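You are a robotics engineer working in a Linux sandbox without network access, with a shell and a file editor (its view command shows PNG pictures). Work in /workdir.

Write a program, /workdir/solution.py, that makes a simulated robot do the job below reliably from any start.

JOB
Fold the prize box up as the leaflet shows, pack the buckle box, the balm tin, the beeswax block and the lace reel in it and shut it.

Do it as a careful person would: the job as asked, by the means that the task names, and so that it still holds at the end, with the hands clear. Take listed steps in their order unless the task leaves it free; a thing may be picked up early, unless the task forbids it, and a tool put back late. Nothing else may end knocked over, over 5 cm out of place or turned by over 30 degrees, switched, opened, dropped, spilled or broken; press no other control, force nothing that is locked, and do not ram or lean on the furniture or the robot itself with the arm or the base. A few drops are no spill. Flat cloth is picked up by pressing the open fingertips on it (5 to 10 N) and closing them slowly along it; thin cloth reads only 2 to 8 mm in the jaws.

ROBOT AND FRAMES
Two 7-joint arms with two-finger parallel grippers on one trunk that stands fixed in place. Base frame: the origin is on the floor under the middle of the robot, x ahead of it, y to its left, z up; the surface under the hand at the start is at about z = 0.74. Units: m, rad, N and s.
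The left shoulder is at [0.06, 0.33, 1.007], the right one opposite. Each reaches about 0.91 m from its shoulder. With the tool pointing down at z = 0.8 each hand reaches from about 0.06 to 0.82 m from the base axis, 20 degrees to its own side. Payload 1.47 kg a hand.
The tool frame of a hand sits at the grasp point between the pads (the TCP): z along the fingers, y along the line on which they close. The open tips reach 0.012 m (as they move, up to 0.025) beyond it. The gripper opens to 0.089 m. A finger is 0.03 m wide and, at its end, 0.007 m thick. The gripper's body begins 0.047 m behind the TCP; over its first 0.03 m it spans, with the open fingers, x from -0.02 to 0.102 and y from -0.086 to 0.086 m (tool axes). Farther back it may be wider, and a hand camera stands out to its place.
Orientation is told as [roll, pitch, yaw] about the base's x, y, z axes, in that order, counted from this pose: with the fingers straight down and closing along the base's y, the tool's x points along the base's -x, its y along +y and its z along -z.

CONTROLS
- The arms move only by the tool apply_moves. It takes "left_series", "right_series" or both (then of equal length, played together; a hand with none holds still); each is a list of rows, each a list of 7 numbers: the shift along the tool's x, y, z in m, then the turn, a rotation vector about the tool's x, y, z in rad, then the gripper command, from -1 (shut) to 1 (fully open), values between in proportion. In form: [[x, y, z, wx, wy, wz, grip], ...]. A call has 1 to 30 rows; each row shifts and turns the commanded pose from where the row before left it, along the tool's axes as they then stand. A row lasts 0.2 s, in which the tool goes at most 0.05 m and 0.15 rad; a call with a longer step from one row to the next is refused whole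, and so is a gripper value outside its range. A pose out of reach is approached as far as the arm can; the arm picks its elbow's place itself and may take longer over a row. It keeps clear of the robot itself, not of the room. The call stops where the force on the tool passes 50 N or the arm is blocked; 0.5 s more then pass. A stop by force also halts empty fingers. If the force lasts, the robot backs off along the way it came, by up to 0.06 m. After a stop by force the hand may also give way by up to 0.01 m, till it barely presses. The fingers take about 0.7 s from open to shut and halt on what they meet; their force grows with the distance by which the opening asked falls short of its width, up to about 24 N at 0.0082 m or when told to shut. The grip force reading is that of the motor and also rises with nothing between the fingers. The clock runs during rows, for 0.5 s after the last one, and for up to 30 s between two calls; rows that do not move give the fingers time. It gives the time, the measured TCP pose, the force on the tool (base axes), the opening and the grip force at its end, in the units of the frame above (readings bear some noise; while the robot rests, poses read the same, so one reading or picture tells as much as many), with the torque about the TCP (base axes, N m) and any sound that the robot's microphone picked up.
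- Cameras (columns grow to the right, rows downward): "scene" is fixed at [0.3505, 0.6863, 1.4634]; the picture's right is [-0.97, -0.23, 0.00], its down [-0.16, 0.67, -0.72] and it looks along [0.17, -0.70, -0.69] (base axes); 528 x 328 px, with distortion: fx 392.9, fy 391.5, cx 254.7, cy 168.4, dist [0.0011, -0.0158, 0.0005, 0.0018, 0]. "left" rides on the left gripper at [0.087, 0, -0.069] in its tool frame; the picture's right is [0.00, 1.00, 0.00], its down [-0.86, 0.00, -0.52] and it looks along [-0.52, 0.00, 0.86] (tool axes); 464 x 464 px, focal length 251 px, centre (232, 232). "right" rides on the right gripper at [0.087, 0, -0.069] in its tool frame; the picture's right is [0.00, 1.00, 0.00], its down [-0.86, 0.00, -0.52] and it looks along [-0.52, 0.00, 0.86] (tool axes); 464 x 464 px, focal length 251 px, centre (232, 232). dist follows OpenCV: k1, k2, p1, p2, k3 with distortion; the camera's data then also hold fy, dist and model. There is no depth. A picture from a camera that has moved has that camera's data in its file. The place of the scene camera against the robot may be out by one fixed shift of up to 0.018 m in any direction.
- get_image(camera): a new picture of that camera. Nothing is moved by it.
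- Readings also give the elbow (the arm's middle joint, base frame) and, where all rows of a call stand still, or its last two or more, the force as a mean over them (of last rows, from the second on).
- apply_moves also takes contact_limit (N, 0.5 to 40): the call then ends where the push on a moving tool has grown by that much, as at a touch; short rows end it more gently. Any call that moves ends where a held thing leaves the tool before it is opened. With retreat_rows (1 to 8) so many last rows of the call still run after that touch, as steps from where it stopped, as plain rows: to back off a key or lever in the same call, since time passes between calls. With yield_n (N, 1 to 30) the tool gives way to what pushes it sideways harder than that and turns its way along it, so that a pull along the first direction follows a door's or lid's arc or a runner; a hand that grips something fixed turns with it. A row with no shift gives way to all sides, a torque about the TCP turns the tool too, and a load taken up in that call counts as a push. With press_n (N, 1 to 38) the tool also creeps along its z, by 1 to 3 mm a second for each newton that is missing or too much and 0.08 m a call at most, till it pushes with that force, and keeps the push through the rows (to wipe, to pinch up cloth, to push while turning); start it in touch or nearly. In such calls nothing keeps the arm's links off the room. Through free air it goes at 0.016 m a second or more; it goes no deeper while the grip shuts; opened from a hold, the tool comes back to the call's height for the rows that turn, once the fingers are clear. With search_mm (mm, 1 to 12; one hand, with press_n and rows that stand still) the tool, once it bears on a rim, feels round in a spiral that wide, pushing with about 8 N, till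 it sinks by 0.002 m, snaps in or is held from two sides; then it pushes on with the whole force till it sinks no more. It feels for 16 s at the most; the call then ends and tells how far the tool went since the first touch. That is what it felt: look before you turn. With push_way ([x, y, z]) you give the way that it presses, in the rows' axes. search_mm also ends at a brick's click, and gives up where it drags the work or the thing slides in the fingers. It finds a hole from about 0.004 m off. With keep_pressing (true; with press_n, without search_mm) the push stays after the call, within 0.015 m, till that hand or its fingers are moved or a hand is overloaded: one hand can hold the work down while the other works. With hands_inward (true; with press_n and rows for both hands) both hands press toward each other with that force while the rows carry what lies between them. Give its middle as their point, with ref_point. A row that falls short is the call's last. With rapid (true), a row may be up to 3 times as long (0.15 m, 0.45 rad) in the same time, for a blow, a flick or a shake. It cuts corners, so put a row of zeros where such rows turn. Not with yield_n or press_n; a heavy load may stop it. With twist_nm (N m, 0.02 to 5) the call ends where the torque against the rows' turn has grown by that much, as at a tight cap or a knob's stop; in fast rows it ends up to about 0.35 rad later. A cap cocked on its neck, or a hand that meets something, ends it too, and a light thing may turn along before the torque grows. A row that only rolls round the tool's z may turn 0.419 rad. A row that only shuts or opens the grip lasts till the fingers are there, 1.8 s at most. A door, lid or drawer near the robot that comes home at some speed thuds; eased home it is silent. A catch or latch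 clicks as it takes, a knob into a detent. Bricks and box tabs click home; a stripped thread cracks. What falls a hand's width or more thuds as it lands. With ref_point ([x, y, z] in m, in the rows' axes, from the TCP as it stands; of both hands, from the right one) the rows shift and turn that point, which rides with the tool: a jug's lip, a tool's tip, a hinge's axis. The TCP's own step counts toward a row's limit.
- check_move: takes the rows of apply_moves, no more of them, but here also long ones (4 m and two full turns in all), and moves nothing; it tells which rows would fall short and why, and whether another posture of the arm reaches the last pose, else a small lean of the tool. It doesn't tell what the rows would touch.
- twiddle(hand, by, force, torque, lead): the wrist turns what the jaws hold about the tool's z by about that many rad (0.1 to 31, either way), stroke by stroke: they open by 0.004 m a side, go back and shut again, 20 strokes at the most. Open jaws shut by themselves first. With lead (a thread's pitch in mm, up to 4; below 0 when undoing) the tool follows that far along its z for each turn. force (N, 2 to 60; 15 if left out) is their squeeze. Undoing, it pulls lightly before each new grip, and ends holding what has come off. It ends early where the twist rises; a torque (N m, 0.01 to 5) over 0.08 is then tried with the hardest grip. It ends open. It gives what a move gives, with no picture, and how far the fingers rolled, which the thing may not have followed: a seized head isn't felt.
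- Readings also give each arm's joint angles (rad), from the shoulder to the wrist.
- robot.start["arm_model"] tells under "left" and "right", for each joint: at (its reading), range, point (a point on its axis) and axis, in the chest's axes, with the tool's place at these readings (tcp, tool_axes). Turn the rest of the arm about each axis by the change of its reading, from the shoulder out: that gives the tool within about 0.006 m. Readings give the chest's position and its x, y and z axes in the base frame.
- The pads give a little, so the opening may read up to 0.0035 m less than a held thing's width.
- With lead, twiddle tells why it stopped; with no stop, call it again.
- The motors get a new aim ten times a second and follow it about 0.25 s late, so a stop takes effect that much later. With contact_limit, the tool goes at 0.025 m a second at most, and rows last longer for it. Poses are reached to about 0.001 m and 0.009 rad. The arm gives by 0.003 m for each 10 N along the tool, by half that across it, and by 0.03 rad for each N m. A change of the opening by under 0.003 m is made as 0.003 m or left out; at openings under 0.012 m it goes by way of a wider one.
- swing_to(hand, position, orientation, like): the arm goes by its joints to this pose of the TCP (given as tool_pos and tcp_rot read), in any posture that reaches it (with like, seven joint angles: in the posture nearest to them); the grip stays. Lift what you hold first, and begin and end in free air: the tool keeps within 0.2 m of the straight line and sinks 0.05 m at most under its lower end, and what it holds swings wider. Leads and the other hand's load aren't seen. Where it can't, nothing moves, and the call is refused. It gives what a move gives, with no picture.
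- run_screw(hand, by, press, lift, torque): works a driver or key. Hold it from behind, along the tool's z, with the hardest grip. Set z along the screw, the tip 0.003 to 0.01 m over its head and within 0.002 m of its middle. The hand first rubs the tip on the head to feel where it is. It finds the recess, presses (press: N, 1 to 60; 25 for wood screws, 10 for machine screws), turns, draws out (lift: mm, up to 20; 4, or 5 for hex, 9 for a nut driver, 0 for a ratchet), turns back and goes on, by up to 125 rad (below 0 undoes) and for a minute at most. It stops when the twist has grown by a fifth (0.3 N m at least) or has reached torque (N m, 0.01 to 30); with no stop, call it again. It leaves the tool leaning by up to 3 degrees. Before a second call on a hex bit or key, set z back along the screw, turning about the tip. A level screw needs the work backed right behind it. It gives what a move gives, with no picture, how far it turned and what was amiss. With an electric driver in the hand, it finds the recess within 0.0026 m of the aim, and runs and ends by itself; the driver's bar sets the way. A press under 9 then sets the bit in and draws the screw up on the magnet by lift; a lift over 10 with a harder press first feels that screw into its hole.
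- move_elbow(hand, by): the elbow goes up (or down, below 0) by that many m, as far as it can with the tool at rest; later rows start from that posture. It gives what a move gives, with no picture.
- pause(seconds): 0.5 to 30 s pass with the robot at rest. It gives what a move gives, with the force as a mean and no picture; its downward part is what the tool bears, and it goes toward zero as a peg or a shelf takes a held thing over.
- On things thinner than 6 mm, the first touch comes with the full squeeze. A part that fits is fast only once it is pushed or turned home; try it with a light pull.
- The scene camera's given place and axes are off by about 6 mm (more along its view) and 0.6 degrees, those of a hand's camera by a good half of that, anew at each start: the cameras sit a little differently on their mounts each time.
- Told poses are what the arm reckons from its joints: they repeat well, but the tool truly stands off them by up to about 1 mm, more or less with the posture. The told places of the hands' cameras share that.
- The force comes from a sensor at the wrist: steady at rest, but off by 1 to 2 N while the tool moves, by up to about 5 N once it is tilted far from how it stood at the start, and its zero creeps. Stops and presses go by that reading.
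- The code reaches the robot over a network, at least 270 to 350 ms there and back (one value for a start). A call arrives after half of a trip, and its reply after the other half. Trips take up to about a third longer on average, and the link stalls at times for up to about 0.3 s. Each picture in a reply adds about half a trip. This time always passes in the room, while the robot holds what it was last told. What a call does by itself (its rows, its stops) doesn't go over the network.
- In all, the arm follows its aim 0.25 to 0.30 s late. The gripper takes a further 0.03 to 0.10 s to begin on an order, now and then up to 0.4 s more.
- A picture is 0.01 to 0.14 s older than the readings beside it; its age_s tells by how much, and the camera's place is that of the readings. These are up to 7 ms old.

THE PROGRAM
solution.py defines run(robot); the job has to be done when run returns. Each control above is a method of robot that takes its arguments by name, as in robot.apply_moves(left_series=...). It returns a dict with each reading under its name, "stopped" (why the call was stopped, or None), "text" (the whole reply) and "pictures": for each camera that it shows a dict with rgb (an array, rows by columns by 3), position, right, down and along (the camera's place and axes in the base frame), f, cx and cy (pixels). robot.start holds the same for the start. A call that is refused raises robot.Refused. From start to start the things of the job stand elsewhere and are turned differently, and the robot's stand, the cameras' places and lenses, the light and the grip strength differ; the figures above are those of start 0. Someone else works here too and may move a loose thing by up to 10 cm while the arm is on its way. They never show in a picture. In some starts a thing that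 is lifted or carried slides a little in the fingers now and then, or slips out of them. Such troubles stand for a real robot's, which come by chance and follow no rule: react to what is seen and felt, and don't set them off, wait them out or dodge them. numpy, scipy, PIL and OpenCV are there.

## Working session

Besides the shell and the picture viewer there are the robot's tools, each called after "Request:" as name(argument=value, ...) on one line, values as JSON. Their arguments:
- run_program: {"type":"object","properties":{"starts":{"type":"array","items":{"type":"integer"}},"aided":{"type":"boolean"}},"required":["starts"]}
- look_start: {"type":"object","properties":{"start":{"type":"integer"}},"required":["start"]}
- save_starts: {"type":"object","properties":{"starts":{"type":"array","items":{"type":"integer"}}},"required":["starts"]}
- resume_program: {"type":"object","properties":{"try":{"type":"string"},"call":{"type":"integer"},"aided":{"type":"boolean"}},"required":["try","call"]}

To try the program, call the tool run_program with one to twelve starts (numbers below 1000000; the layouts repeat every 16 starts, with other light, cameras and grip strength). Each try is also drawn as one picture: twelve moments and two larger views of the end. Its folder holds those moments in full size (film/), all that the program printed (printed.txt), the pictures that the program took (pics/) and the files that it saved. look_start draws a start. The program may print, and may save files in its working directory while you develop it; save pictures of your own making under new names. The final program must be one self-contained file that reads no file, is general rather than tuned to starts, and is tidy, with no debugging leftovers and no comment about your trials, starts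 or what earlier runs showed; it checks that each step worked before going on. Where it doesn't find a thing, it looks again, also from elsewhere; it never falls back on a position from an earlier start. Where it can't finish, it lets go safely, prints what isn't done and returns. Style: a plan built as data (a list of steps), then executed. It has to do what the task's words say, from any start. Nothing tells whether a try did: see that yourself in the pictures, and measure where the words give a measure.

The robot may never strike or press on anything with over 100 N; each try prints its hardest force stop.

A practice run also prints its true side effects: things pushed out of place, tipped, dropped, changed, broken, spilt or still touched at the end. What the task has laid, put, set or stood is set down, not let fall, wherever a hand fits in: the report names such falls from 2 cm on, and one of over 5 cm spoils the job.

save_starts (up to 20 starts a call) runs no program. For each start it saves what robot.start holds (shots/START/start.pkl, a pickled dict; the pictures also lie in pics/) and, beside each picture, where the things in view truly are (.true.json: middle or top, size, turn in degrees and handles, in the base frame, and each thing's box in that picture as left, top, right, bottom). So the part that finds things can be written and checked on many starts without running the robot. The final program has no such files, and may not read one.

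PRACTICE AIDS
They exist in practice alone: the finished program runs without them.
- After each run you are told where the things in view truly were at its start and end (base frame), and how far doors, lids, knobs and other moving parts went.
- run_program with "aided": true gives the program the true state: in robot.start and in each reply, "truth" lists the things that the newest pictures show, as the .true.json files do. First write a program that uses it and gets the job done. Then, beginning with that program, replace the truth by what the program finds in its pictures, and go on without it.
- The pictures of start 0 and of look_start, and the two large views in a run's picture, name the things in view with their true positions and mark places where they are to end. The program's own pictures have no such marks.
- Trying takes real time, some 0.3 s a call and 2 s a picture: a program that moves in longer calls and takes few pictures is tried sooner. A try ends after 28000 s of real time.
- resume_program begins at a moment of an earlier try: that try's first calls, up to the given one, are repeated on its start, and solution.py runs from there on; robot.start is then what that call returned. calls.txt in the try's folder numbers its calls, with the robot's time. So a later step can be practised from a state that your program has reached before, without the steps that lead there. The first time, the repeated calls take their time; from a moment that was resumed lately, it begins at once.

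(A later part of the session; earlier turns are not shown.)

```bash
cd /workdir; cat src/fold0.py; cat src/fold1.py
```

```text
SG={'right':1,'left':-1}; OTHER={'right':'left','left':'right'}
ACROSS={'right':90,'left':450}      # jaws close along the box's x
ALONG={'right':0,'left':540}        # jaws close along the box's y
def grip_for(w): return w/44.35-1
def tip_at(g): return np.interp(g,[-1,-.5,0,.5,1],[24.5,25,23.3,19.3,12.1])-TIP
def pad_pose(F,p,heading,out,w,lean=0,finger=1):
    """pad tip of the finger on side `out` (finger=1) or the opposite one (-1) at p"""
    s=finger*np.sign(way(heading-90)@way(out)); g=grip_for(w)
    return F.pose(p,heading,way(out)*lean,g,by=(0,s*w/2,tip_at(g)))
def on_flap(hinge,out,a,r,off=0):
    u=way(out); return vec(*hinge,1.5)+r*(cos(a)*u+sin(a)*UP)+(1.5+off)*(sin(a)*u-cos(a)*UP)
def lowest(pose):
    return SIDE*abs(pose.axes[2,0])+6.5*abs(pose.axes[2,1])
def travel(arms,hand,goal,z=85):
    now=arms.pose[hand]; z=max(z,goal.tip[2]-TABLE)
    first=now.at_height(max(z,now.tip[2]-TABLE))
    return at(40,first)+at(48,goal.at_height(z))
def hold_path(arms,F,hand,spot,lean,sink=11,heading=None):
    p=F.pose((*spot,2),ALONG[hand] if heading is None else heading,(*lean,0)); p=p.moved(UP*lowest(p))
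    return travel(arms,hand,p)+at(30,p.moved(UP*6))+at(5,p.moved(-UP*sink))
def catch_edge(arms,F,hand,heading,hinge,out,L,push,w,lean,z):
    u=way(out); P=lambda r,z:pad_pose(F,vec(*hinge,z)+u*r,heading,out,w,lean)
    z+=max(0,arms.force(hand)[2]-4)/3.3
    o=OTHER[hand]; ease=arms.pose[o].moved(arms.force(o)*vec(1,1,0)/2.6)
    r=L-2
    for i in range(5):
        tag('edge'); arms.move({hand:at(3,P(r,z)) if i else at(3,P(L+7,z),P(r,z)),o:at(2,ease)})
        f=arms.force(hand)@F.axes@u
        if f>push-1.5: break
        r-=min(4,(push-f)/2)
    m=arms.measured(hand); edge=r+(m.tip-arms.pose[hand].tip)@F.axes@u+(arms.width(hand)-w)/2
    print('   edge at',round(edge-L,1),'preload',round(edge-r,1),'z',round(z,1))
    return vec(*hinge)+u[:2]*(edge-L),edge-r
def lift(arms,F,hand,heading,hinge,out,L,push,hold=None,w=50,lean=4.5,extra=0,top=72,z=-1):
    u=way(out); P=lambda p,w=w,ln=lean:pad_pose(F,p,heading,out,w,ln)
    start=P(vec(*hinge,z)+u*(L+7))
    paths={hand:travel(arms,hand,start)+at(30,start.moved(UP*7))+at(3,start)}
    if hold: paths[OTHER[hand]]=hold_path(arms,F,OTHER[hand],*hold)
    tag('approach'); arms.move(paths)
    hinge,pre=catch_edge(arms,F,hand,heading,hinge,out,L,push,w,lean,z)
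    G=lambda a:P(on_flap(hinge,out,a,L-np.interp(a,[0,15,45,72],[pre,pre+extra,pre+extra,4+extra]))+UP*(z+1),w,np.interp(a,[30,72],[lean,18]))
    for aa in ((5,10,15,20),(30,40,50),(60,top)):
        tag(f'fold{aa[-1]}'); arms.move({hand:at(5,*[G(a) for a in aa])})
    return hinge
def fold(arms,F,hand,heading,hinge,out,L,push,top,r2,hold=None,w=50,wait=3):
    hinge=lift(arms,F,hand,heading,hinge,out,L,push,hold)
    H=lambda a,r=r2,w=w:pad_pose(F,on_flap(hinge,out,a,r),heading,out,w,np.interp(a,[72,110],[18,24]))
    tag('slide'); arms.move({hand:at(5,H(76))})
    tag('over'); arms.move({hand:at(6,*[H(a,r2,np.interp(a,[80,120],[w,26])) for a in np.linspace(85,top,7)])})
    arms.reply=arms.robot.pause(seconds=wait); arms.note({})
    tag('away'); arms.move({hand:at(10,H((top+100)/2,(r2+L)/2,26),H(100,L+3,26),H(95,L+15,26))})
def roll_over(arms,F,hand):
    hd=ALONG[hand]; out=270; L=102.5
    P=lambda p,w,ln,f=1:pad_pose(F,p,hd,out,w,ln,f)
    start=P(vec(0,-76.5-L-7,-3),56,9)
    tag('approach'); arms.move({hand:travel(arms,hand,start)+at(30,start.moved(UP*7))+at(3,start),OTHER[hand]:hold_path(arms,F,OTHER[hand],(0,42),(0,28),12,ACROSS[OTHER[hand]])})
    hinge,pre=catch_edge(arms,F,hand,hd,(0,-76.5),out,L,7,56,9,-3)
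    y0=hinge[1]+1
    d=lambda a:vec(0,-cos(a),sin(a)); n=lambda a:vec(0,-sin(a),-cos(a))
    W=lambda f:vec(0,y0,1.5)+49*d(f)
    def chain(f,t,r,iw=None):
        iw=min(12,t/2) if iw is None else iw
        return W(f)+6.7*d(f+t-iw)+(r-6.7)*d(f+t)+1.5*n(f+t)
    for ft in (((3,6),(8,14),(14,20),(25,22),(40,22),(55,22)),):
        tag(f'edge{ft[-1]}'); arms.move({hand:at(6,*[P(chain(f,t,53.5)-UP*3-d(f)*3,56,np.interp(f,[10,55],[9,13])) for f,t in ft])})
    tag('slide'); arms.move({hand:at(5,P(chain(57,20,33),56,13))+at(4,P(chain(57,20,33),30,13),P(chain(57,20,33),14,13))})
    def pinch(f,t): return F.pose(chain(f,t,33)-1.5*n(f+t),hd,way(out)*(90-f-t))
    tag('pinch'); arms.move({hand:at(2,pinch(57,20))})
    for ft in (((50,35),(44,50)),((40,70),(40,90))):
        tag(f'crease{ft[-1]}'); arms.move({hand:at(10,*[pinch(*k) for k in ft])})
    tag('open'); arms.move({hand:at(4,P(chain(42,88,35),14,-40),P(chain(44,86,36),32,-35))})
    tag('rise'); arms.move({hand:at(10,P(chain(54,82,38),32,10))})
    tag('shut'); arms.move({hand:at(4,P(chain(60,88,37),16,14),P(chain(63,94,36),0,14))})
    def press(f,t,iw,r,ln,more=0):
        pose=F.pose((0,0,0),hd,way(out)*ln); m=F.axes@n(f+t)
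        corners=[vec(0,y,z) for y,z in((6.5,0),(-6.5,0),(13,-7),(-13,-7))]
        h=np.array([-(pose.axes@c)@m for c in corners]); wt=np.exp((h-h.max())/0.7); by=wt@corners/wt.sum()
        return F.pose(chain(f,t,r,iw)-more*n(f+t),hd,way(out)*ln,by=by)
    for k in ((64,97,12,42,5),(76,92,12,42,0),(88,84,12,42,0),(89,95,14,42,0),(89,105,20,42,0),(89,118,30,42,-4),(89,135,45,42,-8),(90,155,65,42,-12),(90,168,78,42,-15),(90,175,85,42,-15),(90,180,90,42,-15),(90,180,90,42,-15,3)):
        tag(f'in{k[:2]}'); arms.move({hand:at(3,press(*k))})
        if k[1] in(84,135): pic(arms,'right')
    pic(arms,'right')
    tag('let'); arms.move({hand:at(5,arms.pose[hand].moved(F.axes@vec(0,14,6)))})
    tag('out'); arms.move({hand:at(20,arms.pose[hand].at_height(90).but(lean=vec(0,0,0)))})
def ear(arms,F,hand,end,top=130,z=14):
    sg=SG[hand]; o=vec(sg*93,end*73.2,0)
    def G(a,off=0):
        d=vec(-sg*sin(a),end*cos(a),0); n=vec(sg*cos(a),end*sin(a),0)
        corner=vec(SIDE*np.clip(n[0]*3,-1,1),13*np.clip(n[1]*3,-1,1),0); sup=SIDE*abs(n[0])+13*abs(n[1])
        p=o+36*d+corner; p=p+n*(sup+1.5+off-(p-o)@n)
        return F.pose(p+UP*z,ALONG[hand])
    tag('ear0'); arms.move({hand:travel(arms,hand,G(0,20),70)+at(25,G(0,20))})
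    for aa in ((0,15,30,45,60,75,90,105,120,top),):
        tag(f'ear{aa[-1]}'); arms.move({hand:at(12,*[G(a) for a in aa])})
    tag('back'); arms.move({hand:at(20,*[G(a) for a in (110,90,70,55)])+at(30,G(55).at_height(70))})
NOSE=[vec(x,y,z) for x in(-SIDE,SIDE) for y,z in((6.5,0),(-6.5,0),(13,-7),(-13,-7))]
def touch(F,p,normal,heading,lean):
    """shut fingers touching, at p, a face with this outward normal"""
    m=F.axes@normal; axes=F.pose((0,0,0),heading,lean).axes
    h=np.array([-(axes@c)@m for c in NOSE]); wt=np.exp((h-h.max())/0.7)
    return F.pose(p,heading,lean,by=wt@NOSE/wt.sum())
def face(out,a): return sin(a)*way(out)-cos(a)*UP
def crease(arms,F,hand,heading,hinge,out,top,r=38,wait=1,start=45):
    C=lambda a,r=r,off=0:touch(F,on_flap(hinge,out,a,r,off),face(out,a),heading,way(out)*np.interp(a,[90,160],[22,8]))
    first=C(start,r,8)
    tag('crease0'); arms.move({hand:travel(arms,hand,first,62)+at(20,first)})
    tag('crease'); arms.move({hand:at(10,*[C(a) for a in np.linspace(start+10,top,10)])})
    arms.reply=arms.robot.pause(seconds=wait); arms.note({})
    tag('ease'); arms.move({hand:at(12,*[C(a) for a in np.linspace(top,80,7)[1:]])+at(20,C(70,r,6),C(70,r,6).at_height(70))})
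def side(arms,F,hand,top):
    sg=SG[hand]; out=90-90*sg; hd=ACROSS[hand]; L=49
    hinge=lift(arms,F,hand,hd,(sg*91.5,0),out,L,11,((-sg*20,0),(-sg*22,0)))
    H=lambda a,r=36,w=50:pad_pose(F,on_flap(hinge,out,a,r),hd,out,w,np.interp(a,[72,110],[18,24]))
    tag('over'); arms.move({hand:at(5,H(76))+at(8,*[H(a,36,np.interp(a,[80,120],[50,26])) for a in (85,95,105,115)])+at(10,H(100,42,26),H(85,L+3,26),H(80,L+15,26))})
    arms.move({hand:at(10,arms.pose[hand].but(grip=-1))})
    crease(arms,F,hand,hd,hinge,out,top)
def drag(arms,F,by):
    p=F.pose((0,0,2),0)
    tag('drag'); arms.move({'right':travel(arms,'right',p)+at(30,p.moved(UP*6))+at(4,p.moved(-UP*5))+at(10,p.moved(-UP*5+by))+at(20,p.moved(UP*60+by))})
def d_(a): return vec(0,-cos(a),sin(a))
def n_(a): return vec(0,-sin(a),-cos(a))
def chain(y0,f,wt,iw,r): return vec(0,y0,1.5)+49*d_(f)+6.7*d_(f+wt)+r*d_(f+wt+iw)
def front_crease(arms,F,hand,R=-3):
    hd=ALONG[hand]; out=270; L=101.5
    P=lambda p,w,ln,f=1:pad_pose(F,p,hd,out,w,ln,f)
    start=P(vec(0,-76.5-L-7,-3),56,13)
    tag('approach'); arms.move({hand:travel(arms,hand,start)+at(30,start.moved(UP*7))+at(3,start),OTHER[hand]:hold_path(arms,F,OTHER[hand],(0,48),(0,31),20,ACROSS[OTHER[hand]])})
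    hinge,pre=catch_edge(arms,F,hand,hd,(0,-76.5),out,L,7,56,13,-3)
    y0=hinge[1]+0.5
    skin=lambda f,wt,iw,r:chain(y0,f,wt,iw,r)+1.5*n_(f+wt+iw)
    tag('lift'); arms.move({hand:at(6,*[P(skin(f,t/2,t/2,46)-UP*3-d_(f)*3,56,13) for f,t in ((3,6),(8,14),(14,20),(25,22),(40,22),(55,22))])})
    tag('slide'); arms.move({hand:at(6,P(skin(60,7,7,27),56,16),P(skin(64,4,4,R),40,19))+at(4,P(skin(64,4,4,R),25,19),P(skin(64,4,4,R),12,19))})
    def pinch(f,wt,iw,r=R,grip=-1):
        return F.pose(chain(y0,f,wt,iw,r) if r>0 else chain(y0,f,wt,0,r),hd,way(out)*(90-f-wt-iw),grip)
    tag('pinch'); arms.move({hand:at(2,pinch(64,7,0))})
    for ft in (((52,30,0),(40,55,0)),((28,80,0),(20,98,0))):
        tag(f'crease{ft[-1]}'); arms.move({hand:at(6,*[pinch(*k) for k in ft])})
    arms.reply=arms.robot.pause(seconds=2); arms.note({})
    tag('ease'); arms.move({hand:at(10,pinch(26,75,0),pinch(31,55,0))+at(10,pinch(31,55,0,grip=grip_for(24)))+at(15,pinch(31,55,0,62,grip_for(24)))})
    tag('shut'); arms.move({hand:at(10,arms.pose[hand].but(grip=-1))})
    return y0
def roll(arms,F,hand,y0,ks=None):
    hd=ALONG[hand]
    def press(f,wt,iw,more=0,r=35):
        a=f+wt+iw
        return touch(F,chain(y0,f,wt,iw,r)+(1.5-more)*n_(a),n_(a),hd,way(270)*np.interp(a,[100,180,220,270],[16,0,-10,-18]))
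    first=press(46,15,0,-6)
    tag('behind'); arms.move({hand:at(20,first.but(tip=vec(*first.tip[:2],arms.pose[hand].tip[2])),first)})
    for k in ks or ((55,50,10),(72,58,12),(82,68,14),(86,80,16),(88,88,22),(89,90,35),(90,90,50),(90,90,65),(90,90,80),(90,90,90),(90,90,90,3),(90,90,90,6)):
        tag(f'in{k}'); arms.move({hand:at(5,press(*k))})
        if np.linalg.norm(arms.force(hand))>32: break
        if k[2] in(51,): pic(arms,'right')
    pic(arms,'right')
    tag('let'); arms.move({hand:at(5,arms.pose[hand].moved(F.axes@vec(0,14,6)))})
    tag('out'); arms.move({hand:at(20,arms.pose[hand].at_height(90).but(lean=vec(0,0,0)))})

def ear(arms,F,hand,end,top=130,z=14,wait=3):
    sg=SG[hand]; o=vec(sg*(91.5+z*0.22),end*73.2,0)
    def G(a,off=0):
        d=vec(-sg*sin(a),end*cos(a),0); n=vec(sg*cos(a),end*sin(a),0)
        corner=vec(SIDE*np.clip(n[0]*3,-1,1),13*np.clip(n[1]*3,-1,1),0); sup=SIDE*abs(n[0])+13*abs(n[1])
        p=o+36*d+corner; p=p+n*(sup+1.5+off-(p-o)@n)
        return F.pose(p+UP*z,ALONG[hand])
    tag('ear0'); arms.move({hand:travel(arms,hand,G(0,20),70)+at(25,G(0,20))})
    tag('ear'); arms.move({hand:at(12,*[G(a) for a in np.linspace(0,top,13)])})
    arms.reply=arms.robot.pause(seconds=wait); arms.note({})
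    tag('back'); arms.move({hand:at(20,*[G(a) for a in (130,110,90,70,60)])+at(30,G(60).at_height(70))})

def square(arms,F,top=90):
    S=lambda h,a,off=0:touch(F,on_flap((SG[h]*91.5,0),90-90*SG[h],a,40,off),face(90-90*SG[h],a),ALONG[h],vec(SG[h]*14,0,0))
    tag('square0'); arms.move({h:travel(arms,h,S(h,60,8),75)+at(25,S(h,60,8)) for h in HANDS})
    tag('square'); arms.move({h:at(6,S(h,75),S(h,top),S(h,top),S(h,top)) for h in HANDS})
    tag('square1'); arms.move({h:at(10,S(h,70,4))+at(25,S(h,70,4).at_height(80)) for h in HANDS})
def front_lift(arms,F,hand):
    hd=ALONG[hand]; out=270; L=101.5
    P=lambda p,w,ln,f=1:pad_pose(F,p,hd,out,w,ln,f)
    start=P(vec(0,-76.5-L-7,-3),56,13)
    tag('approach'); arms.move({hand:travel(arms,hand,start)+at(30,start.moved(UP*7))+at(3,start),OTHER[hand]:hold_path(arms,F,OTHER[hand],(0,48),(0,31),20,ACROSS[OTHER[hand]])})
    hinge,pre=catch_edge(arms,F,hand,hd,(0,-76.5),out,L,7,56,13,-3)
    y0=hinge[1]+0.5
    skin=lambda f,wt,iw,r:chain(y0,f,wt,iw,r)+1.5*n_(f+wt+iw)
    tag('lift'); arms.move({hand:at(6,*[P(skin(f,t/2,t/2,46)-UP*3-d_(f)*3,56,13) for f,t in ((3,6),(8,14),(14,20),(25,22),(40,22),(55,22))])})
    tag('up'); arms.move({hand:at(8,P(skin(68,6,5,36),56,13),P(skin(82,6,5,36),50,13))})
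    for k in ((90,8,7),(92,20,10),(92,35,9),(92,50,8)):
        tag(f'break{k}'); arms.move({hand:at(6,P(skin(*k,36),40,13))})
    tag('off'); arms.move({hand:at(12,P(skin(80,35,3,38),40,13),P(skin(60,25,2,42),40,13),P(skin(52,22,2,60),40,13))})
    tag('shut'); arms.move({hand:at(10,arms.pose[hand].but(grip=-1))})
    return y0
def angle_under(arms,F,hand,hinge,out):
    m=arms.measured(hand); C=F.local(np.array([m.tip+m.axes@c for c in NOSE]))-vec(*hinge,1.5)
    aa=np.arange(60,180,0.25); gap=[min(C@face(out,a)) for a in aa]
    return float(np.interp(-1.2,gap,aa))
def crease(arms,F,hand,heading,hinge,out,top,r=38,start=42):
    C=lambda a,r=r,off=0:touch(F,on_flap(hinge,out,a,r,off),face(out,a),heading,way(out)*np.interp(a,[90,160],[22,8]))
    first=C(start,r,6)
    tag('crease0'); arms.move({hand:travel(arms,hand,first,62)+at(20,first)})
    aim=top+6
    tag('crease'); arms.move({hand:at(10,*[C(a) for a in np.linspace(start+10,140,8)])+at(3,C(aim))})
    for i in range(6):
        arms.reply=arms.robot.pause(seconds=3); arms.note({})
        now=angle_under(arms,F,hand,hinge,out); print('   est',round(now,1),'aim',round(aim,1))
        if now>top-1.5: break
        aim+=min(4,0.7*(top-now)); arms.move({hand:at(2,C(aim))})
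    arms.reply=arms.robot.pause(seconds=5); arms.note({})
    tag('ease'); arms.move({hand:at(12,*[C(a) for a in np.linspace(top,80,7)[1:]])+at(20,C(70,r,6),C(70,r,6).at_height(70))})
def ear(arms,F,hand,end,top=130,z=14,wait=3):
    sg=SG[hand]; o=vec(sg*92,end*73.2,0)
    def G(a,off=0):
        d=vec(-sg*sin(a),end*cos(a),0); n=vec(sg*cos(a),end*sin(a),0)
        corner=vec(SIDE*np.clip(n[0]*3,-1,1),13*np.clip(n[1]*3,-1,1),0); sup=SIDE*abs(n[0])+13*abs(n[1])
        p=o+36*d+corner; p=p+n*(sup+1.5+off-(p-o)@n)
        return F.pose(p+UP*z,ALONG[hand])
    tag('ear0'); arms.move({hand:travel(arms,hand,G(-35,14),70)+at(25,G(-35,14))})
    tag('ear'); arms.move({hand:at(12,*[G(a) for a in np.linspace(-35,top,14)])})
    arms.reply=arms.robot.pause(seconds=wait); arms.note({})
    tag('back'); arms.move({hand:at(20,*[G(a) for a in (130,110,90,70,60)])+at(30,G(60).at_height(70))})
def flap_up(arms,F,hand,hd,hinge,out,L,push,hold,top,leans=(18,24)):
    hinge=lift(arms,F,hand,hd,hinge,out,L,push,hold)
    r=L-11
    H=lambda a,r=r,w=50:pad_pose(F,on_flap(hinge,out,a,r),hd,out,w,np.interp(a,[72,110],leans))
    tag('over'); arms.move({hand:at(5,H(76))+at(8,*[H(a,r,np.interp(a,[80,120],[50,26])) for a in (85,95,105,115)])+at(10,H(100,r+6,26),H(85,L+3,26),H(80,L+15,26))})
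    arms.move({hand:at(10,arms.pose[hand].but(grip=-1))})
    crease(arms,F,hand,hd,hinge,out,top,r=L-9)
def base_pose(p,heading,lean=(0,0,0),grip=-1):
    pose=Pose(p,heading,lean,grip); return pose.moved(UP*lowest(pose))
def carry(arms,path,sink=3.5):
    spots={'left':(-40,-10,3),'right':(35,185,3)}
    look={'left':(450,(0,8,0)),'right':(-90,(0,-8,0))}
    look['left']=(look['left'][0],look['left'][1])
    P=lambda h,k,dz=0:base_pose(Frame(*k).point(spots[h])+UP*dz,*look[h])
    tag('carry0'); arms.move({h:travel(arms,h,P(h,path[0]),75)+at(30,P(h,path[0],7))+at(4,P(h,path[0],-sink)) for h in HANDS})
    ks=[]
    for a,b in zip(path,path[1:]):
        a,b=vec(*a),vec(*b); n=int(np.ceil((np.hypot(*(b-a)[:2])+3.3*abs(b-a)[2])/15))
        ks+=[a+(b-a)*(i+1)/n for i in range(n)]
    tag('carry'); arms.move({h:at(20,*[P(h,k,-sink) for k in ks]) for h in HANDS})
    tag('carry1'); arms.move({h:at(4,P(h,path[-1],3))+at(25,P(h,path[-1],75)) for h in HANDS})
def grab_front(arms,F,hand='left',z=18):
    p=F.pose((0,-73.2,z),ALONG[hand],grip=grip_for(36))
    tag('grab0'); arms.move({hand:travel(arms,hand,p,75)+at(20,p)})
    tag('grab'); arms.move({hand:at(5,p.but(grip=grip_for(18)),p.but(grip=-1),p.but(grip=-1),p.but(grip=-1))})
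def let_front(arms,hand='left'):
    p=arms.pose[hand].but(grip=grip_for(36))
    tag('let'); arms.move({hand:at(5,p,p,p)+at(25,p.at_height(75))})
def swing(arms,F,G):
    grab_front(arms,F)
    n=int(np.ceil((np.linalg.norm(G.origin-F.origin)+3*abs(G.yaw-F.yaw))/15))
    Fs=[Frame(*(F.origin+(G.origin-F.origin)*s)[:2],F.yaw+(G.yaw-F.yaw)*s) for s in np.linspace(0,1,n+1)[1:]]
    tag('swing'); arms.move({'left':at(25,*[f.pose((0,-73.2,18.5),540) for f in Fs])})
    let_front(arms)
def e_(a): return vec(0,cos(a),sin(a))
def on_lid(b,l,r,off=0,y0=76.5): return vec(0,y0,1.5)+49.5*e_(b)+r*e_(b+l)+(1.5+off)*face(90,b+l)
def lid_lift(arms,F):
    hand='right'; hd=180; out=90; L=194
    P=lambda p,w=58,ln=8:pad_pose(F,p,hd,out,w,ln)
    start=P(vec(0,76.5+L+7,-1))
    tag('approach'); arms.move({hand:travel(arms,hand,start)+at(30,start.moved(UP*7))+at(3,start)})
    hinge,pre=catch_edge(arms,F,hand,hd,(0,76.5),out,L,6,58,8,-1)
    y0=hinge[1]
    for ks in (((2,2),(5,4),(9,6),(14,8),(20,8)),((30,8),(40,8),(50,8),(60,8))):
        tag('raise'); arms.move({hand:at(8,*[P(on_lid(b,l,144.5-pre,0,y0)-UP*2.5,58,np.interp(b,[20,60],[8,16])) for b,l in ks])})
    for ks in (((70,6),(80,6),(88,6)),((91,12),(92,18),(92,24))):
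        tag('stand'); arms.move({hand:at(10,*[P(on_lid(b,l,130),58,16) for b,l in ks])})
    arms.reply=arms.robot.pause(seconds=4); arms.note({})
    tag('back'); arms.move({hand:at(15,*[P(on_lid(b,l,130),58,16) for b,l in ((85,10),(70,8),(55,8),(45,8))])})
    tag('back'); arms.move({hand:at(25,arms.pose[hand].at_height(215))})
def lid_lift(arms,F,top=50):
    hand='right'; hd=180
    def G(b,grip=-1,up=0):
        tilt=0.45*b; a=90+tilt
        return F.pose(vec(0,76.5,1.5)+192.5*e_(b)+(13+up)*e_(a),hd,(0,-tilt,0),grip)
    wide=grip_for(34)
    tag('grab0'); arms.move({hand:travel(arms,hand,G(0,wide),70)+at(20,G(0,wide))})
    tag('grab'); arms.move({hand:at(5,G(0,grip_for(12)),G(0),G(0),G(0))})
    for bs in ((5,10,15,20),(30,40,top)):
        tag('raise'); arms.move({hand:at(12,*[G(b) for b in bs])})
    arms.reply=arms.robot.pause(seconds=2); arms.note({})
    tag('lower'); arms.move({hand:at(15,G(40),G(28))+at(5,*[G(28,wide)]*3)+at(20,G(28,wide,50))})
    tag('shut'); arms.move({hand:at(5,G(28,-1,50))})
def push_pose(F,b,l,off=0,r=120):
    a=b+l; lean=np.interp(a,[100,170],[25,12])
    if a<65: return F.pose(on_lid(b,l,144.5)+vec(0,off,0),180,(0,lean,0),by=(0,-13,-23))
    return touch(F,on_lid(b,l,r,off),face(90,a),180,(0,lean,0))
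def lid_stand(arms,F):
    hand='right'
    first=push_pose(F,22,0,15)
    tag('behind'); arms.move({hand:travel(arms,hand,first,150)+at(25,first)})
    for ks in (((25,2),(35,3),(45,4),(55,5)),((65,6),(75,7),(85,8)),((91,12),(92,20),(92,27))):
        tag('stand'); arms.move({hand:at(12,*[push_pose(F,*k) for k in ks])})
    arms.reply=arms.robot.pause(seconds=4); arms.note({})
    tag('back'); arms.move({hand:at(18,*[push_pose(F,*k) for k in ((85,18),(70,14),(55,12),(45,10))])+at(25,push_pose(F,45,10,10).at_height(215))})
def lid_lift(arms,F,top=62):
    hand='right'; hd=180
    def G(b,grip=-1,up=0):
        tilt=min(25,0.6*b); a=90+tilt
        return F.pose(vec(0,76.5,1.5)+(192.5+min(1.5,b/5))*e_(b)+(13+up)*e_(a),hd,(0,-tilt,0),grip)
    wide=grip_for(44); Y=F.axes@vec(0,1,0); first=G(0,grip_for(50)).moved(Y*14)
    tag('grab0'); arms.move({hand:travel(arms,hand,first,70)+at(20,first)})
    tag('grab'); arms.move({hand:at(5,G(0,grip_for(30)),G(0,grip_for(12)),G(0),G(0),G(0))})
    for bs in ((5,10,15,20),(30,40,50,top)):
        tag('raise'); arms.move({hand:at(12,*[G(b) for b in bs])})
    arms.reply=arms.robot.pause(seconds=2); arms.note({})
    tag('lower'); arms.move({hand:at(15,G(50),G(40),G(30),G(20))+at(5,*[G(20,wide)]*3)+at(20,G(20,wide,50))})
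    tag('shut'); arms.move({hand:at(5,G(20,-1,50))})
def push_pose(F,b,l,off=0,r=120):
    a=b+l; lean=np.interp(a,[50,100,170],[38,25,12])
    if a<52: return F.pose(on_lid(b,l,144.5)+vec(0,off,0),180,(0,lean,0),by=(0,-13,-np.interp(a,[6,14],[8,23])))
    return touch(F,on_lid(b,l,r,off),face(90,a),180,(0,lean,0))
def lid_stand(arms,F):
    hand='right'
    first=push_pose(F,6,0,22)
    tag('behind'); arms.move({hand:travel(arms,hand,first,120)+at(25,first)})
    for ks in (((6,0),(14,0),(25,1),(35,2),(45,3),(55,4)),((65,5),(75,6),(85,7)),((91,12),)):
        tag('stand'); arms.move({hand:at(12,*[push_pose(F,*k) for k in ks])})
    arms.reply=arms.robot.pause(seconds=4); arms.note({})
    tag('back'); arms.move({hand:at(18,*[push_pose(F,*k) for k in ((85,8),(70,6),(55,4),(40,2),(30,2))])+at(25,push_pose(F,30,5,25),push_pose(F,30,5,25).at_height(215))})
def lid_shut(arms,F):
    B=lambda z,off=0,y=-78:touch(F,vec(0,y-off,z),vec(0,-1,0),630,(0,-25,0))
    first=push_pose(F,30,2,20)
    tag('behind'); arms.move({'right':travel(arms,'right',first,215)+at(25,first),'left':travel(arms,'left',B(40,8),90)+at(25,B(40,8))+at(4,B(40,0.5))})
    for ks in (((32,6),(45,8),(60,8),(75,8),(88,8)),((91,15),(92,22),(92,30)),((92,38),(92,46)),((91,54),(91,60),(90,66))):
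        tag('close'); arms.move({'right':at(12,*[push_pose(F,*k,r=np.interp(k[1],[10,50],[120,105])) for k in ks])})
    pic(arms,'left')
    tag('tuck'); arms.move({'left':at(10,B(46,22),B(88,22))+at(4,B(84,0,-76),B(78,0,-62))})
    tag('tuck'); arms.move({'left':at(4,B(70,0,-63.5)),'right':at(4,push_pose(F,90,72,r=105))})
    for l in (75,79):
        tag('enter'); arms.move({'right':at(3,push_pose(F,90,l,r=105))})
    tag('tuck'); arms.move({'left':at(6,B(70,12),B(46,12),B(46,0.5))})
    for l in (84,88,90,92,93.5):
        tag('press'); arms.move({'right':at(3,push_pose(F,90,l,r=105))})
    arms.reply=arms.robot.pause(seconds=4); arms.note({})
    tag('free'); arms.move({'right':at(4,arms.pose['right'].moved(UP*20))+at(25,arms.pose['right'].at_height(200)),'left':at(6,B(46,15))})
    arms.reply=arms.robot.pause(seconds=4); arms.note({})
THINGS={'buckle box':(66,(-35,-26)),'balm tin':(52,(-42,32)),'beeswax block':(60,(38,30)),'lace reel':(48,(44,-25))}
def grasp_pose(p,heading,w,lean=(0,0,0)):
    g=grip_for(w); pose=Pose(p,heading,lean,g); return pose.moved(-pose.axes[:,2]*tip_at(g))
def pack(arms,F,name,t):
    w,spot=THINGS[name]; hand='left'; c=1000*vec(*t['centre']); hd=wrap(t['yaw']+90,390)
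    hd=hd if hd<=480 else hd-180
    if hd<300: hd+=180
    p=grasp_pose(vec(c[0],c[1],TABLE+12+4),hd,w); wide=grip_for(min(88,w+24))
    tag('pick'); arms.move({hand:travel(arms,hand,p.but(grip=wide),90)+at(20,p.but(grip=wide))})
    tag('pick'); arms.move({hand:at(5,p.but(grip=grip_for(w+5)),*[p.but(grip=grip_for(w-10))]*3)})
    g=grip_for(w-10); p=p.but(grip=g)
    tag('lift1'); arms.move({hand:at(15,p.at_height(90))})
    q=grasp_pose(F.point((*spot,3+4)),F.yaw+630,w).but(grip=g)
    tag('place'); arms.move({hand:travel(arms,hand,q,90)+at(20,q.moved(UP*12))})
    tag('place'); arms.move({hand:at(3,q.moved(-UP*3))},contact_limit=3)
    o=arms.pose[hand].but(grip=grip_for(w+7))
    tag('open'); arms.move({hand:at(3,o,o,o)+at(20,o.at_height(90))})
def on_lip(l,fl,r,off=0): return vec(0,76.5,51)+143*e_(90+l)+r*e_(90+l+fl)+(1.5+off)*face(90,90+l+fl)
def lid_shut(arms,F):
    B=lambda z,off=0,y=-78:touch(F,vec(0,y-off,z),vec(0,-1,0),630,(0,-25,0))
    T=lambda l,fl,r=31,off=0:touch(F,on_lip(l,fl,r,off),face(90,90+l+fl),630,(0,-25,0))
    R=lambda b,l:push_pose(F,b,l,r=np.interp(l,[10,50],[120,75]))
    first=push_pose(F,30,2,20)
    tag('behind'); arms.move({'right':travel(arms,'right',first,215)+at(25,first),'left':travel(arms,'left',B(40,8),90)+at(25,B(40,8))+at(4,B(40,0.5))})
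    for ks in (((32,2),(45,4),(60,6),(75,8),(88,8)),((91,15),(92,22),(92,30),(92,38),(92,46),(91,54),(90,62))):
        tag('close'); arms.move({'right':at(12,*[R(*k) for k in ks])})
    pic(arms,'left')
    a=T(62,55,31,6)
    tag('round'); arms.move({'left':at(12,B(40,32),B(40,32).at_height(a.tip[2]-TABLE+3),a)})
    for ks in (((62,65),(62,78)),((62,90),(63,100)),((66,104,29),(70,104,25))):
        tag('tuck'); arms.move({'left':at(4,*[T(*k) for k in ks]),'right':at(3,R(90,ks[-1][0]))})
    for l in (74,78):
        tag('enter'); arms.move({'right':at(3,R(90,l)),'left':at(3,B(67,0,-64))})
    tag('tuck'); arms.move({'left':at(6,B(67,14),B(46,14),B(46,0.5))})
    for l in (84,88,91.5):
        tag('press'); arms.move({'right':at(3,R(90,l))})
    arms.reply=arms.robot.pause(seconds=6); arms.note({})
    tag('free'); arms.move({'right':at(4,arms.pose['right'].moved(UP*20))+at(25,arms.pose['right'].at_height(200)),'left':at(6,B(46,15))})
    arms.reply=arms.robot.pause(seconds=10); arms.note({})
```

```bash
cd /workdir; for f in e8 e9 e10 e11 e12; do echo "## $f"; cat $f.py; done; cat top.py; cat mont.py; ls runs | tail -5; ls runs/043*
```

```text
## e8
def run(robot):
    arms=Arms(robot); F=true_frame(robot.start)
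    tag('turn'); arms.move({'right':at(45,F.pose((100,0,200),0)),'left':at(45,F.pose((-170,0,200),540))})
    drag(arms,F,vec(-55,0,0)); pic(arms,'right'); F=true_frame(arms.reply); print(F.origin,F.yaw)
    arms.move({'right':at(45,F.pose((150,0,120),90))})
    side(arms,F,'right',152)
    tag('apart'); arms.move({h:travel(arms,h,F.pose((SG[h]*130,0,90),hd)) for h,hd in(('right',0),('left',450))})
    side(arms,F,'left',152)
    ear(arms,F,'left',-1,152); ear(arms,F,'left',1,152)
    tag('apart'); arms.move({h:travel(arms,h,F.pose((SG[h]*130,0,90),ALONG[h])) for h in HANDS})
    tag('hold'); arms.move({'left':hold_path(arms,F,'left',(-30,0),(-18,0),6)})
    ear(arms,F,'right',1,152); ear(arms,F,'right',-1,152)
    square(arms,F); pic(arms,'right'); F=true_frame(arms.reply)
    tag('apart'); arms.move({'right':travel(arms,'right',F.pose((30,-150,100),0)),'left':travel(arms,'left',F.pose((-30,50,100),450))})
    y0=front_lift(arms,F,'right')
    roll(arms,F,'right',y0,((65,28,3),(85,36,6),(90,50,8),(90,65,8),(90,80,10),(90,88,20),(90,90,35),(90,90,50),(90,90,65),(90,90,80),(90,90,90),(90,90,90,3),(90,90,90,6)))
    tag('apart'); arms.move({'right':travel(arms,'right',F.pose((90,-50,130),0)),'left':travel(arms,'left',F.pose((-60,60,130),450))})
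    pic(arms,'right')
## e9
def run(robot):
    arms=Arms(robot); F=true_frame(robot.start); hand='right'; hd=270
    y0=front_lift(arms,F,'right')
    def press(f,wt,iw,more=0,r=35):
        a=f+wt+iw
        return touch(F,chain(y0,f,wt,iw,r)+(1.5-more)*n_(a),n_(a),hd,way(270)*np.interp(a,[100,180,220,270],[16,4,-2,-2]))
    first=press(46,15,0,-6)
    tag('behind'); arms.move({hand:at(20,arms.pose[hand].at_height(125),first.at_height(125),first)})
    tag('roll'); arms.move({hand:at(5,*[press(*k) for k in ((65,28,3),(85,36,6),(90,50,8),(90,80,10),(90,90,35),(90,90,55,0,42),(90,90,66,0,44))])})
    Y=F.axes@vec(0,1,0)
    h=arms.pose['left']
    for i in range(1,14):
        f=arms.force(hand)@Y; z=F.local(arms.measured(hand).tip)[2]
        dz=np.clip(4.5+0.45*i-z,-3,3)*0.7-0.3
        tag(f'push{i}'); arms.move({hand:at(3,arms.pose[hand].moved(-Y*3+UP*dz)),'left':at(3,h.moved(Y*max(0,f-3)*0.35))})
        if arms.force(hand)@Y>36 or 'click' in arms.reply['text'] or F.local(arms.measured(hand).tip)[1]<-53: break
    for i in range(4):
        tag(f'down{i}'); arms.move({hand:at(3,arms.pose[hand].moved(-UP*2.5))})
        if 'click' in arms.reply['text']: break
    tag('let'); arms.move({hand:at(3,arms.measured(hand).moved(Y*8+UP*2)),'left':at(1,h)})
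    top=F.pose((0,-73,53),270)
    tag('out'); arms.move({hand:at(20,arms.pose[hand].at_height(65).but(lean=vec(0,0,0)),top.at_height(65),top.at_height(56))})
    for z in (50,46,42):
        tag(f'seat'); arms.move({hand:at(2,top.at_height(z))})
    tag('out'); arms.move({hand:at(20,top.at_height(80))})
    tag('apart'); arms.move({'right':travel(arms,'right',F.pose((90,-50,130),90)),'left':travel(arms,'left',F.pose((-90,60,130),450))})
    pic(arms,'right')
## e10
def run(robot):
    arms,F=resumed(robot); F=true_frame(robot.start)
    for hand in ('right','left'):
        sg=SG[hand]
        tag('apart'); arms.move({h:travel(arms,h,F.pose((SG[h]*130,200,90),ACROSS[h] if h==hand else ALONG[h])) for h in HANDS})
        flap_up(arms,F,hand,ACROSS[hand],(sg*87,212),90-90*sg,39,14,((-sg*20,205),(-sg*22,0)),155)
    tag('apart'); arms.move({'right':travel(arms,'right',F.pose((60,280,90),0)),'left':travel(arms,'left',F.pose((-60,160,90),540))})
    pic(arms,'right')
    flap_up(arms,F,'right',0,(25,269),90,40,14,((-30,170),(-15,-20)),166)
    tag('apart'); arms.move({'right':travel(arms,'right',F.pose((90,150,130),0)),'left':travel(arms,'left',F.pose((-120,60,130),540))})
    pic(arms,'right')
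## e11
def crease(arms,F,hand,heading,hinge,out,top,r=38,start=42):
    C=lambda a,r=r,off=0:touch(F,on_flap(hinge,out,a,r,off),face(out,a),heading,way(out)*np.interp(a,[90,160],[22,8]))
    first=C(start,r,6)
    tag('crease0'); arms.move({hand:travel(arms,hand,first,62)+at(20,first)})
    tag('crease'); arms.move({hand:at(10,*[C(a) for a in np.linspace(start+10,140,8)])+at(3,C(top+6))})
    arms.reply=arms.robot.pause(seconds=5); arms.note({})
    tag('ease'); arms.move({hand:at(12,*[C(a) for a in np.linspace(top,80,7)[1:]])+at(20,C(70,r,6),C(70,r,6).at_height(70))})
def run(robot):
    arms,F=resumed(robot); F=true_frame(robot.start)
    tag('apart'); arms.move({'right':travel(arms,'right',F.pose((200,250,150),180)),'left':travel(arms,'left',F.pose((0,-73,90),540))})
    swing(arms,F,Frame(420,-110,-180))
    pic(arms,'right'); F=true_frame(arms.reply); print(F.origin,F.yaw)
    tag('apart'); arms.move({'right':travel(arms,'right',F.pose((0,300,90),180)),'left':travel(arms,'left',F.pose((0,130,90),540))})
    flap_up(arms,F,'right',180,(0,269),90,40,14,((0,190),(0,-24),15,540),146)
    pic(arms,'right'); F=true_frame(arms.reply); print(F.origin,F.yaw)
    grab_front(arms,F)
    lid_lift(arms,F)
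    let_front(arms)
    pic(arms,'right','left')
## e12
def run(robot):
    arms,F=resumed(robot); hand='right'; hd=180; hinge=(0,270); out=90; r=29
    C=lambda a,r=r,off=0:touch(F,on_flap(hinge,out,a,r,off),face(out,a),hd,way(out)*np.interp(a,[90,160],[22,8]))
    first=C(42,r,6)
    tag('crease0'); arms.move({hand:travel(arms,hand,first,62)+at(20,first)})
    tag('crease'); arms.move({hand:at(10,*[C(a) for a in np.linspace(52,128,8)])})
    arms.reply=arms.robot.pause(seconds=4); arms.note({})
    tag('ease'); arms.move({hand:at(12,*[C(a) for a in np.linspace(120,60,6)])+at(20,C(55,r,6),C(55,r,6).at_height(70))})
    F=true_frame(arms.reply)
    grab_front(arms,F)
    tag('up'); lid_lift(arms,F)
    lid_stand(arms,F)
    let_front(arms)
    tag('apart'); arms.move({'right':at(40,F.pose((60,300,215),180)),'left':at(40,Pose((480,180,TABLE+200),400))})
    pic(arms,'left'); T=dict(truth(arms.reply))
    for name in THINGS: pack(arms,F,name,T[name])
    pic(arms,'left'); F=true_frame(arms.reply)
    tag('shut'); arms.move({'left':at(5,arms.pose['left'].but(grip=-1))})
    lid_shut(arms,F)
    pic(arms,'right','left')
import pickle,numpy as np,cv2
def proj(cam,P):
    d=P-cam['position']; x=d@cam['right']; y=d@cam['down']; z=d@cam['along']
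    z=np.where(z<1e-3,1e-3,z)
    x=x/z;y=y/z
    if 'dist' in cam:
        k1,k2,p1,p2,k3=cam['dist']; r2=x*x+y*y; s=1+k1*r2+k2*r2*r2+k3*r2**3
        x,y=x*s+2*p1*x*y+p2*(r2+2*x*x), y*s+p1*(r2+2*y*y)+2*p2*x*y
    return np.stack([cam['f']*x+cam['cx'],cam.get('fy',cam['f'])*y+cam['cy']],-1)
def top(cam,res=0.003,z=0.742):
    xs=np.arange(1.1,0.1,-res); ys=np.arange(0.6,-0.7,-res)
    X,Y=np.meshgrid(xs,ys,indexing='ij'); P=np.stack([X,Y,0*X+z],-1)
    uv=proj(cam,P).astype(np.float32)
    return cv2.remap(cam['rgb'],uv[...,0],uv[...,1],cv2.INTER_LINEAR)
if __name__=='__main__':
  ims=[]
  for s in range(16):
    d=pickle.load(open(f'shots/{s}/start.pkl','rb'))
    im=top(d['pictures']['scene'],0.003); 
    for x in np.arange(0.2,1.1,0.2): cv2.line(im,(0,int((1.1-x)/0.003)),(10,int((1.1-x)/0.003)),(0,255,0))
    cv2.putText(im,str(s),(5,20),0,0.7,(0,255,0),2);ims.append(im)
  W=np.vstack([np.hstack(ims[i*4:i*4+4]) for i in range(4)])
  cv2.imwrite('v/all.png',W[...,::-1])
import sys,cv2,numpy as np
def mont(files,cols,scale=1.0,out='v/m.png',rot=False,label=True):
    ims=[]
    for f in files:
        im=cv2.imread(f) if isinstance(f,str) else f
        if rot: im=im[::-1,::-1].copy()
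        im=cv2.resize(im,None,fx=scale,fy=scale,interpolation=cv2.INTER_CUBIC)
        if label and isinstance(f,str): cv2.putText(im,f.split('/')[-1][:-4],(5,18),0,0.6,(0,255,0),2)
        ims.append(im)
    H=max(i.shape[0] for i in ims);W=max(i.shape[1] for i in ims)
    rows=(len(ims)+cols-1)//cols
    O=np.zeros((H*rows,W*cols,3),np.uint8)
    for k,i in enumerate(ims): O[(k//cols)*H:(k//cols)*H+i.shape[0],(k%cols)*W:(k%cols)*W+i.shape[1]]=i
    cv2.imwrite(out,O)
if __name__=='__main__':
    cols=int(sys.argv[1]); sc=float(sys.argv[2]); rot=sys.argv[3]=='r'
    mont(sys.argv[4:],cols,sc,rot=rot)
039_start11
040_start11
041_start11
042_start11
043_start11
calls.txt
film
film.png
pics
poses.txt
printed.txt
solution.py
```

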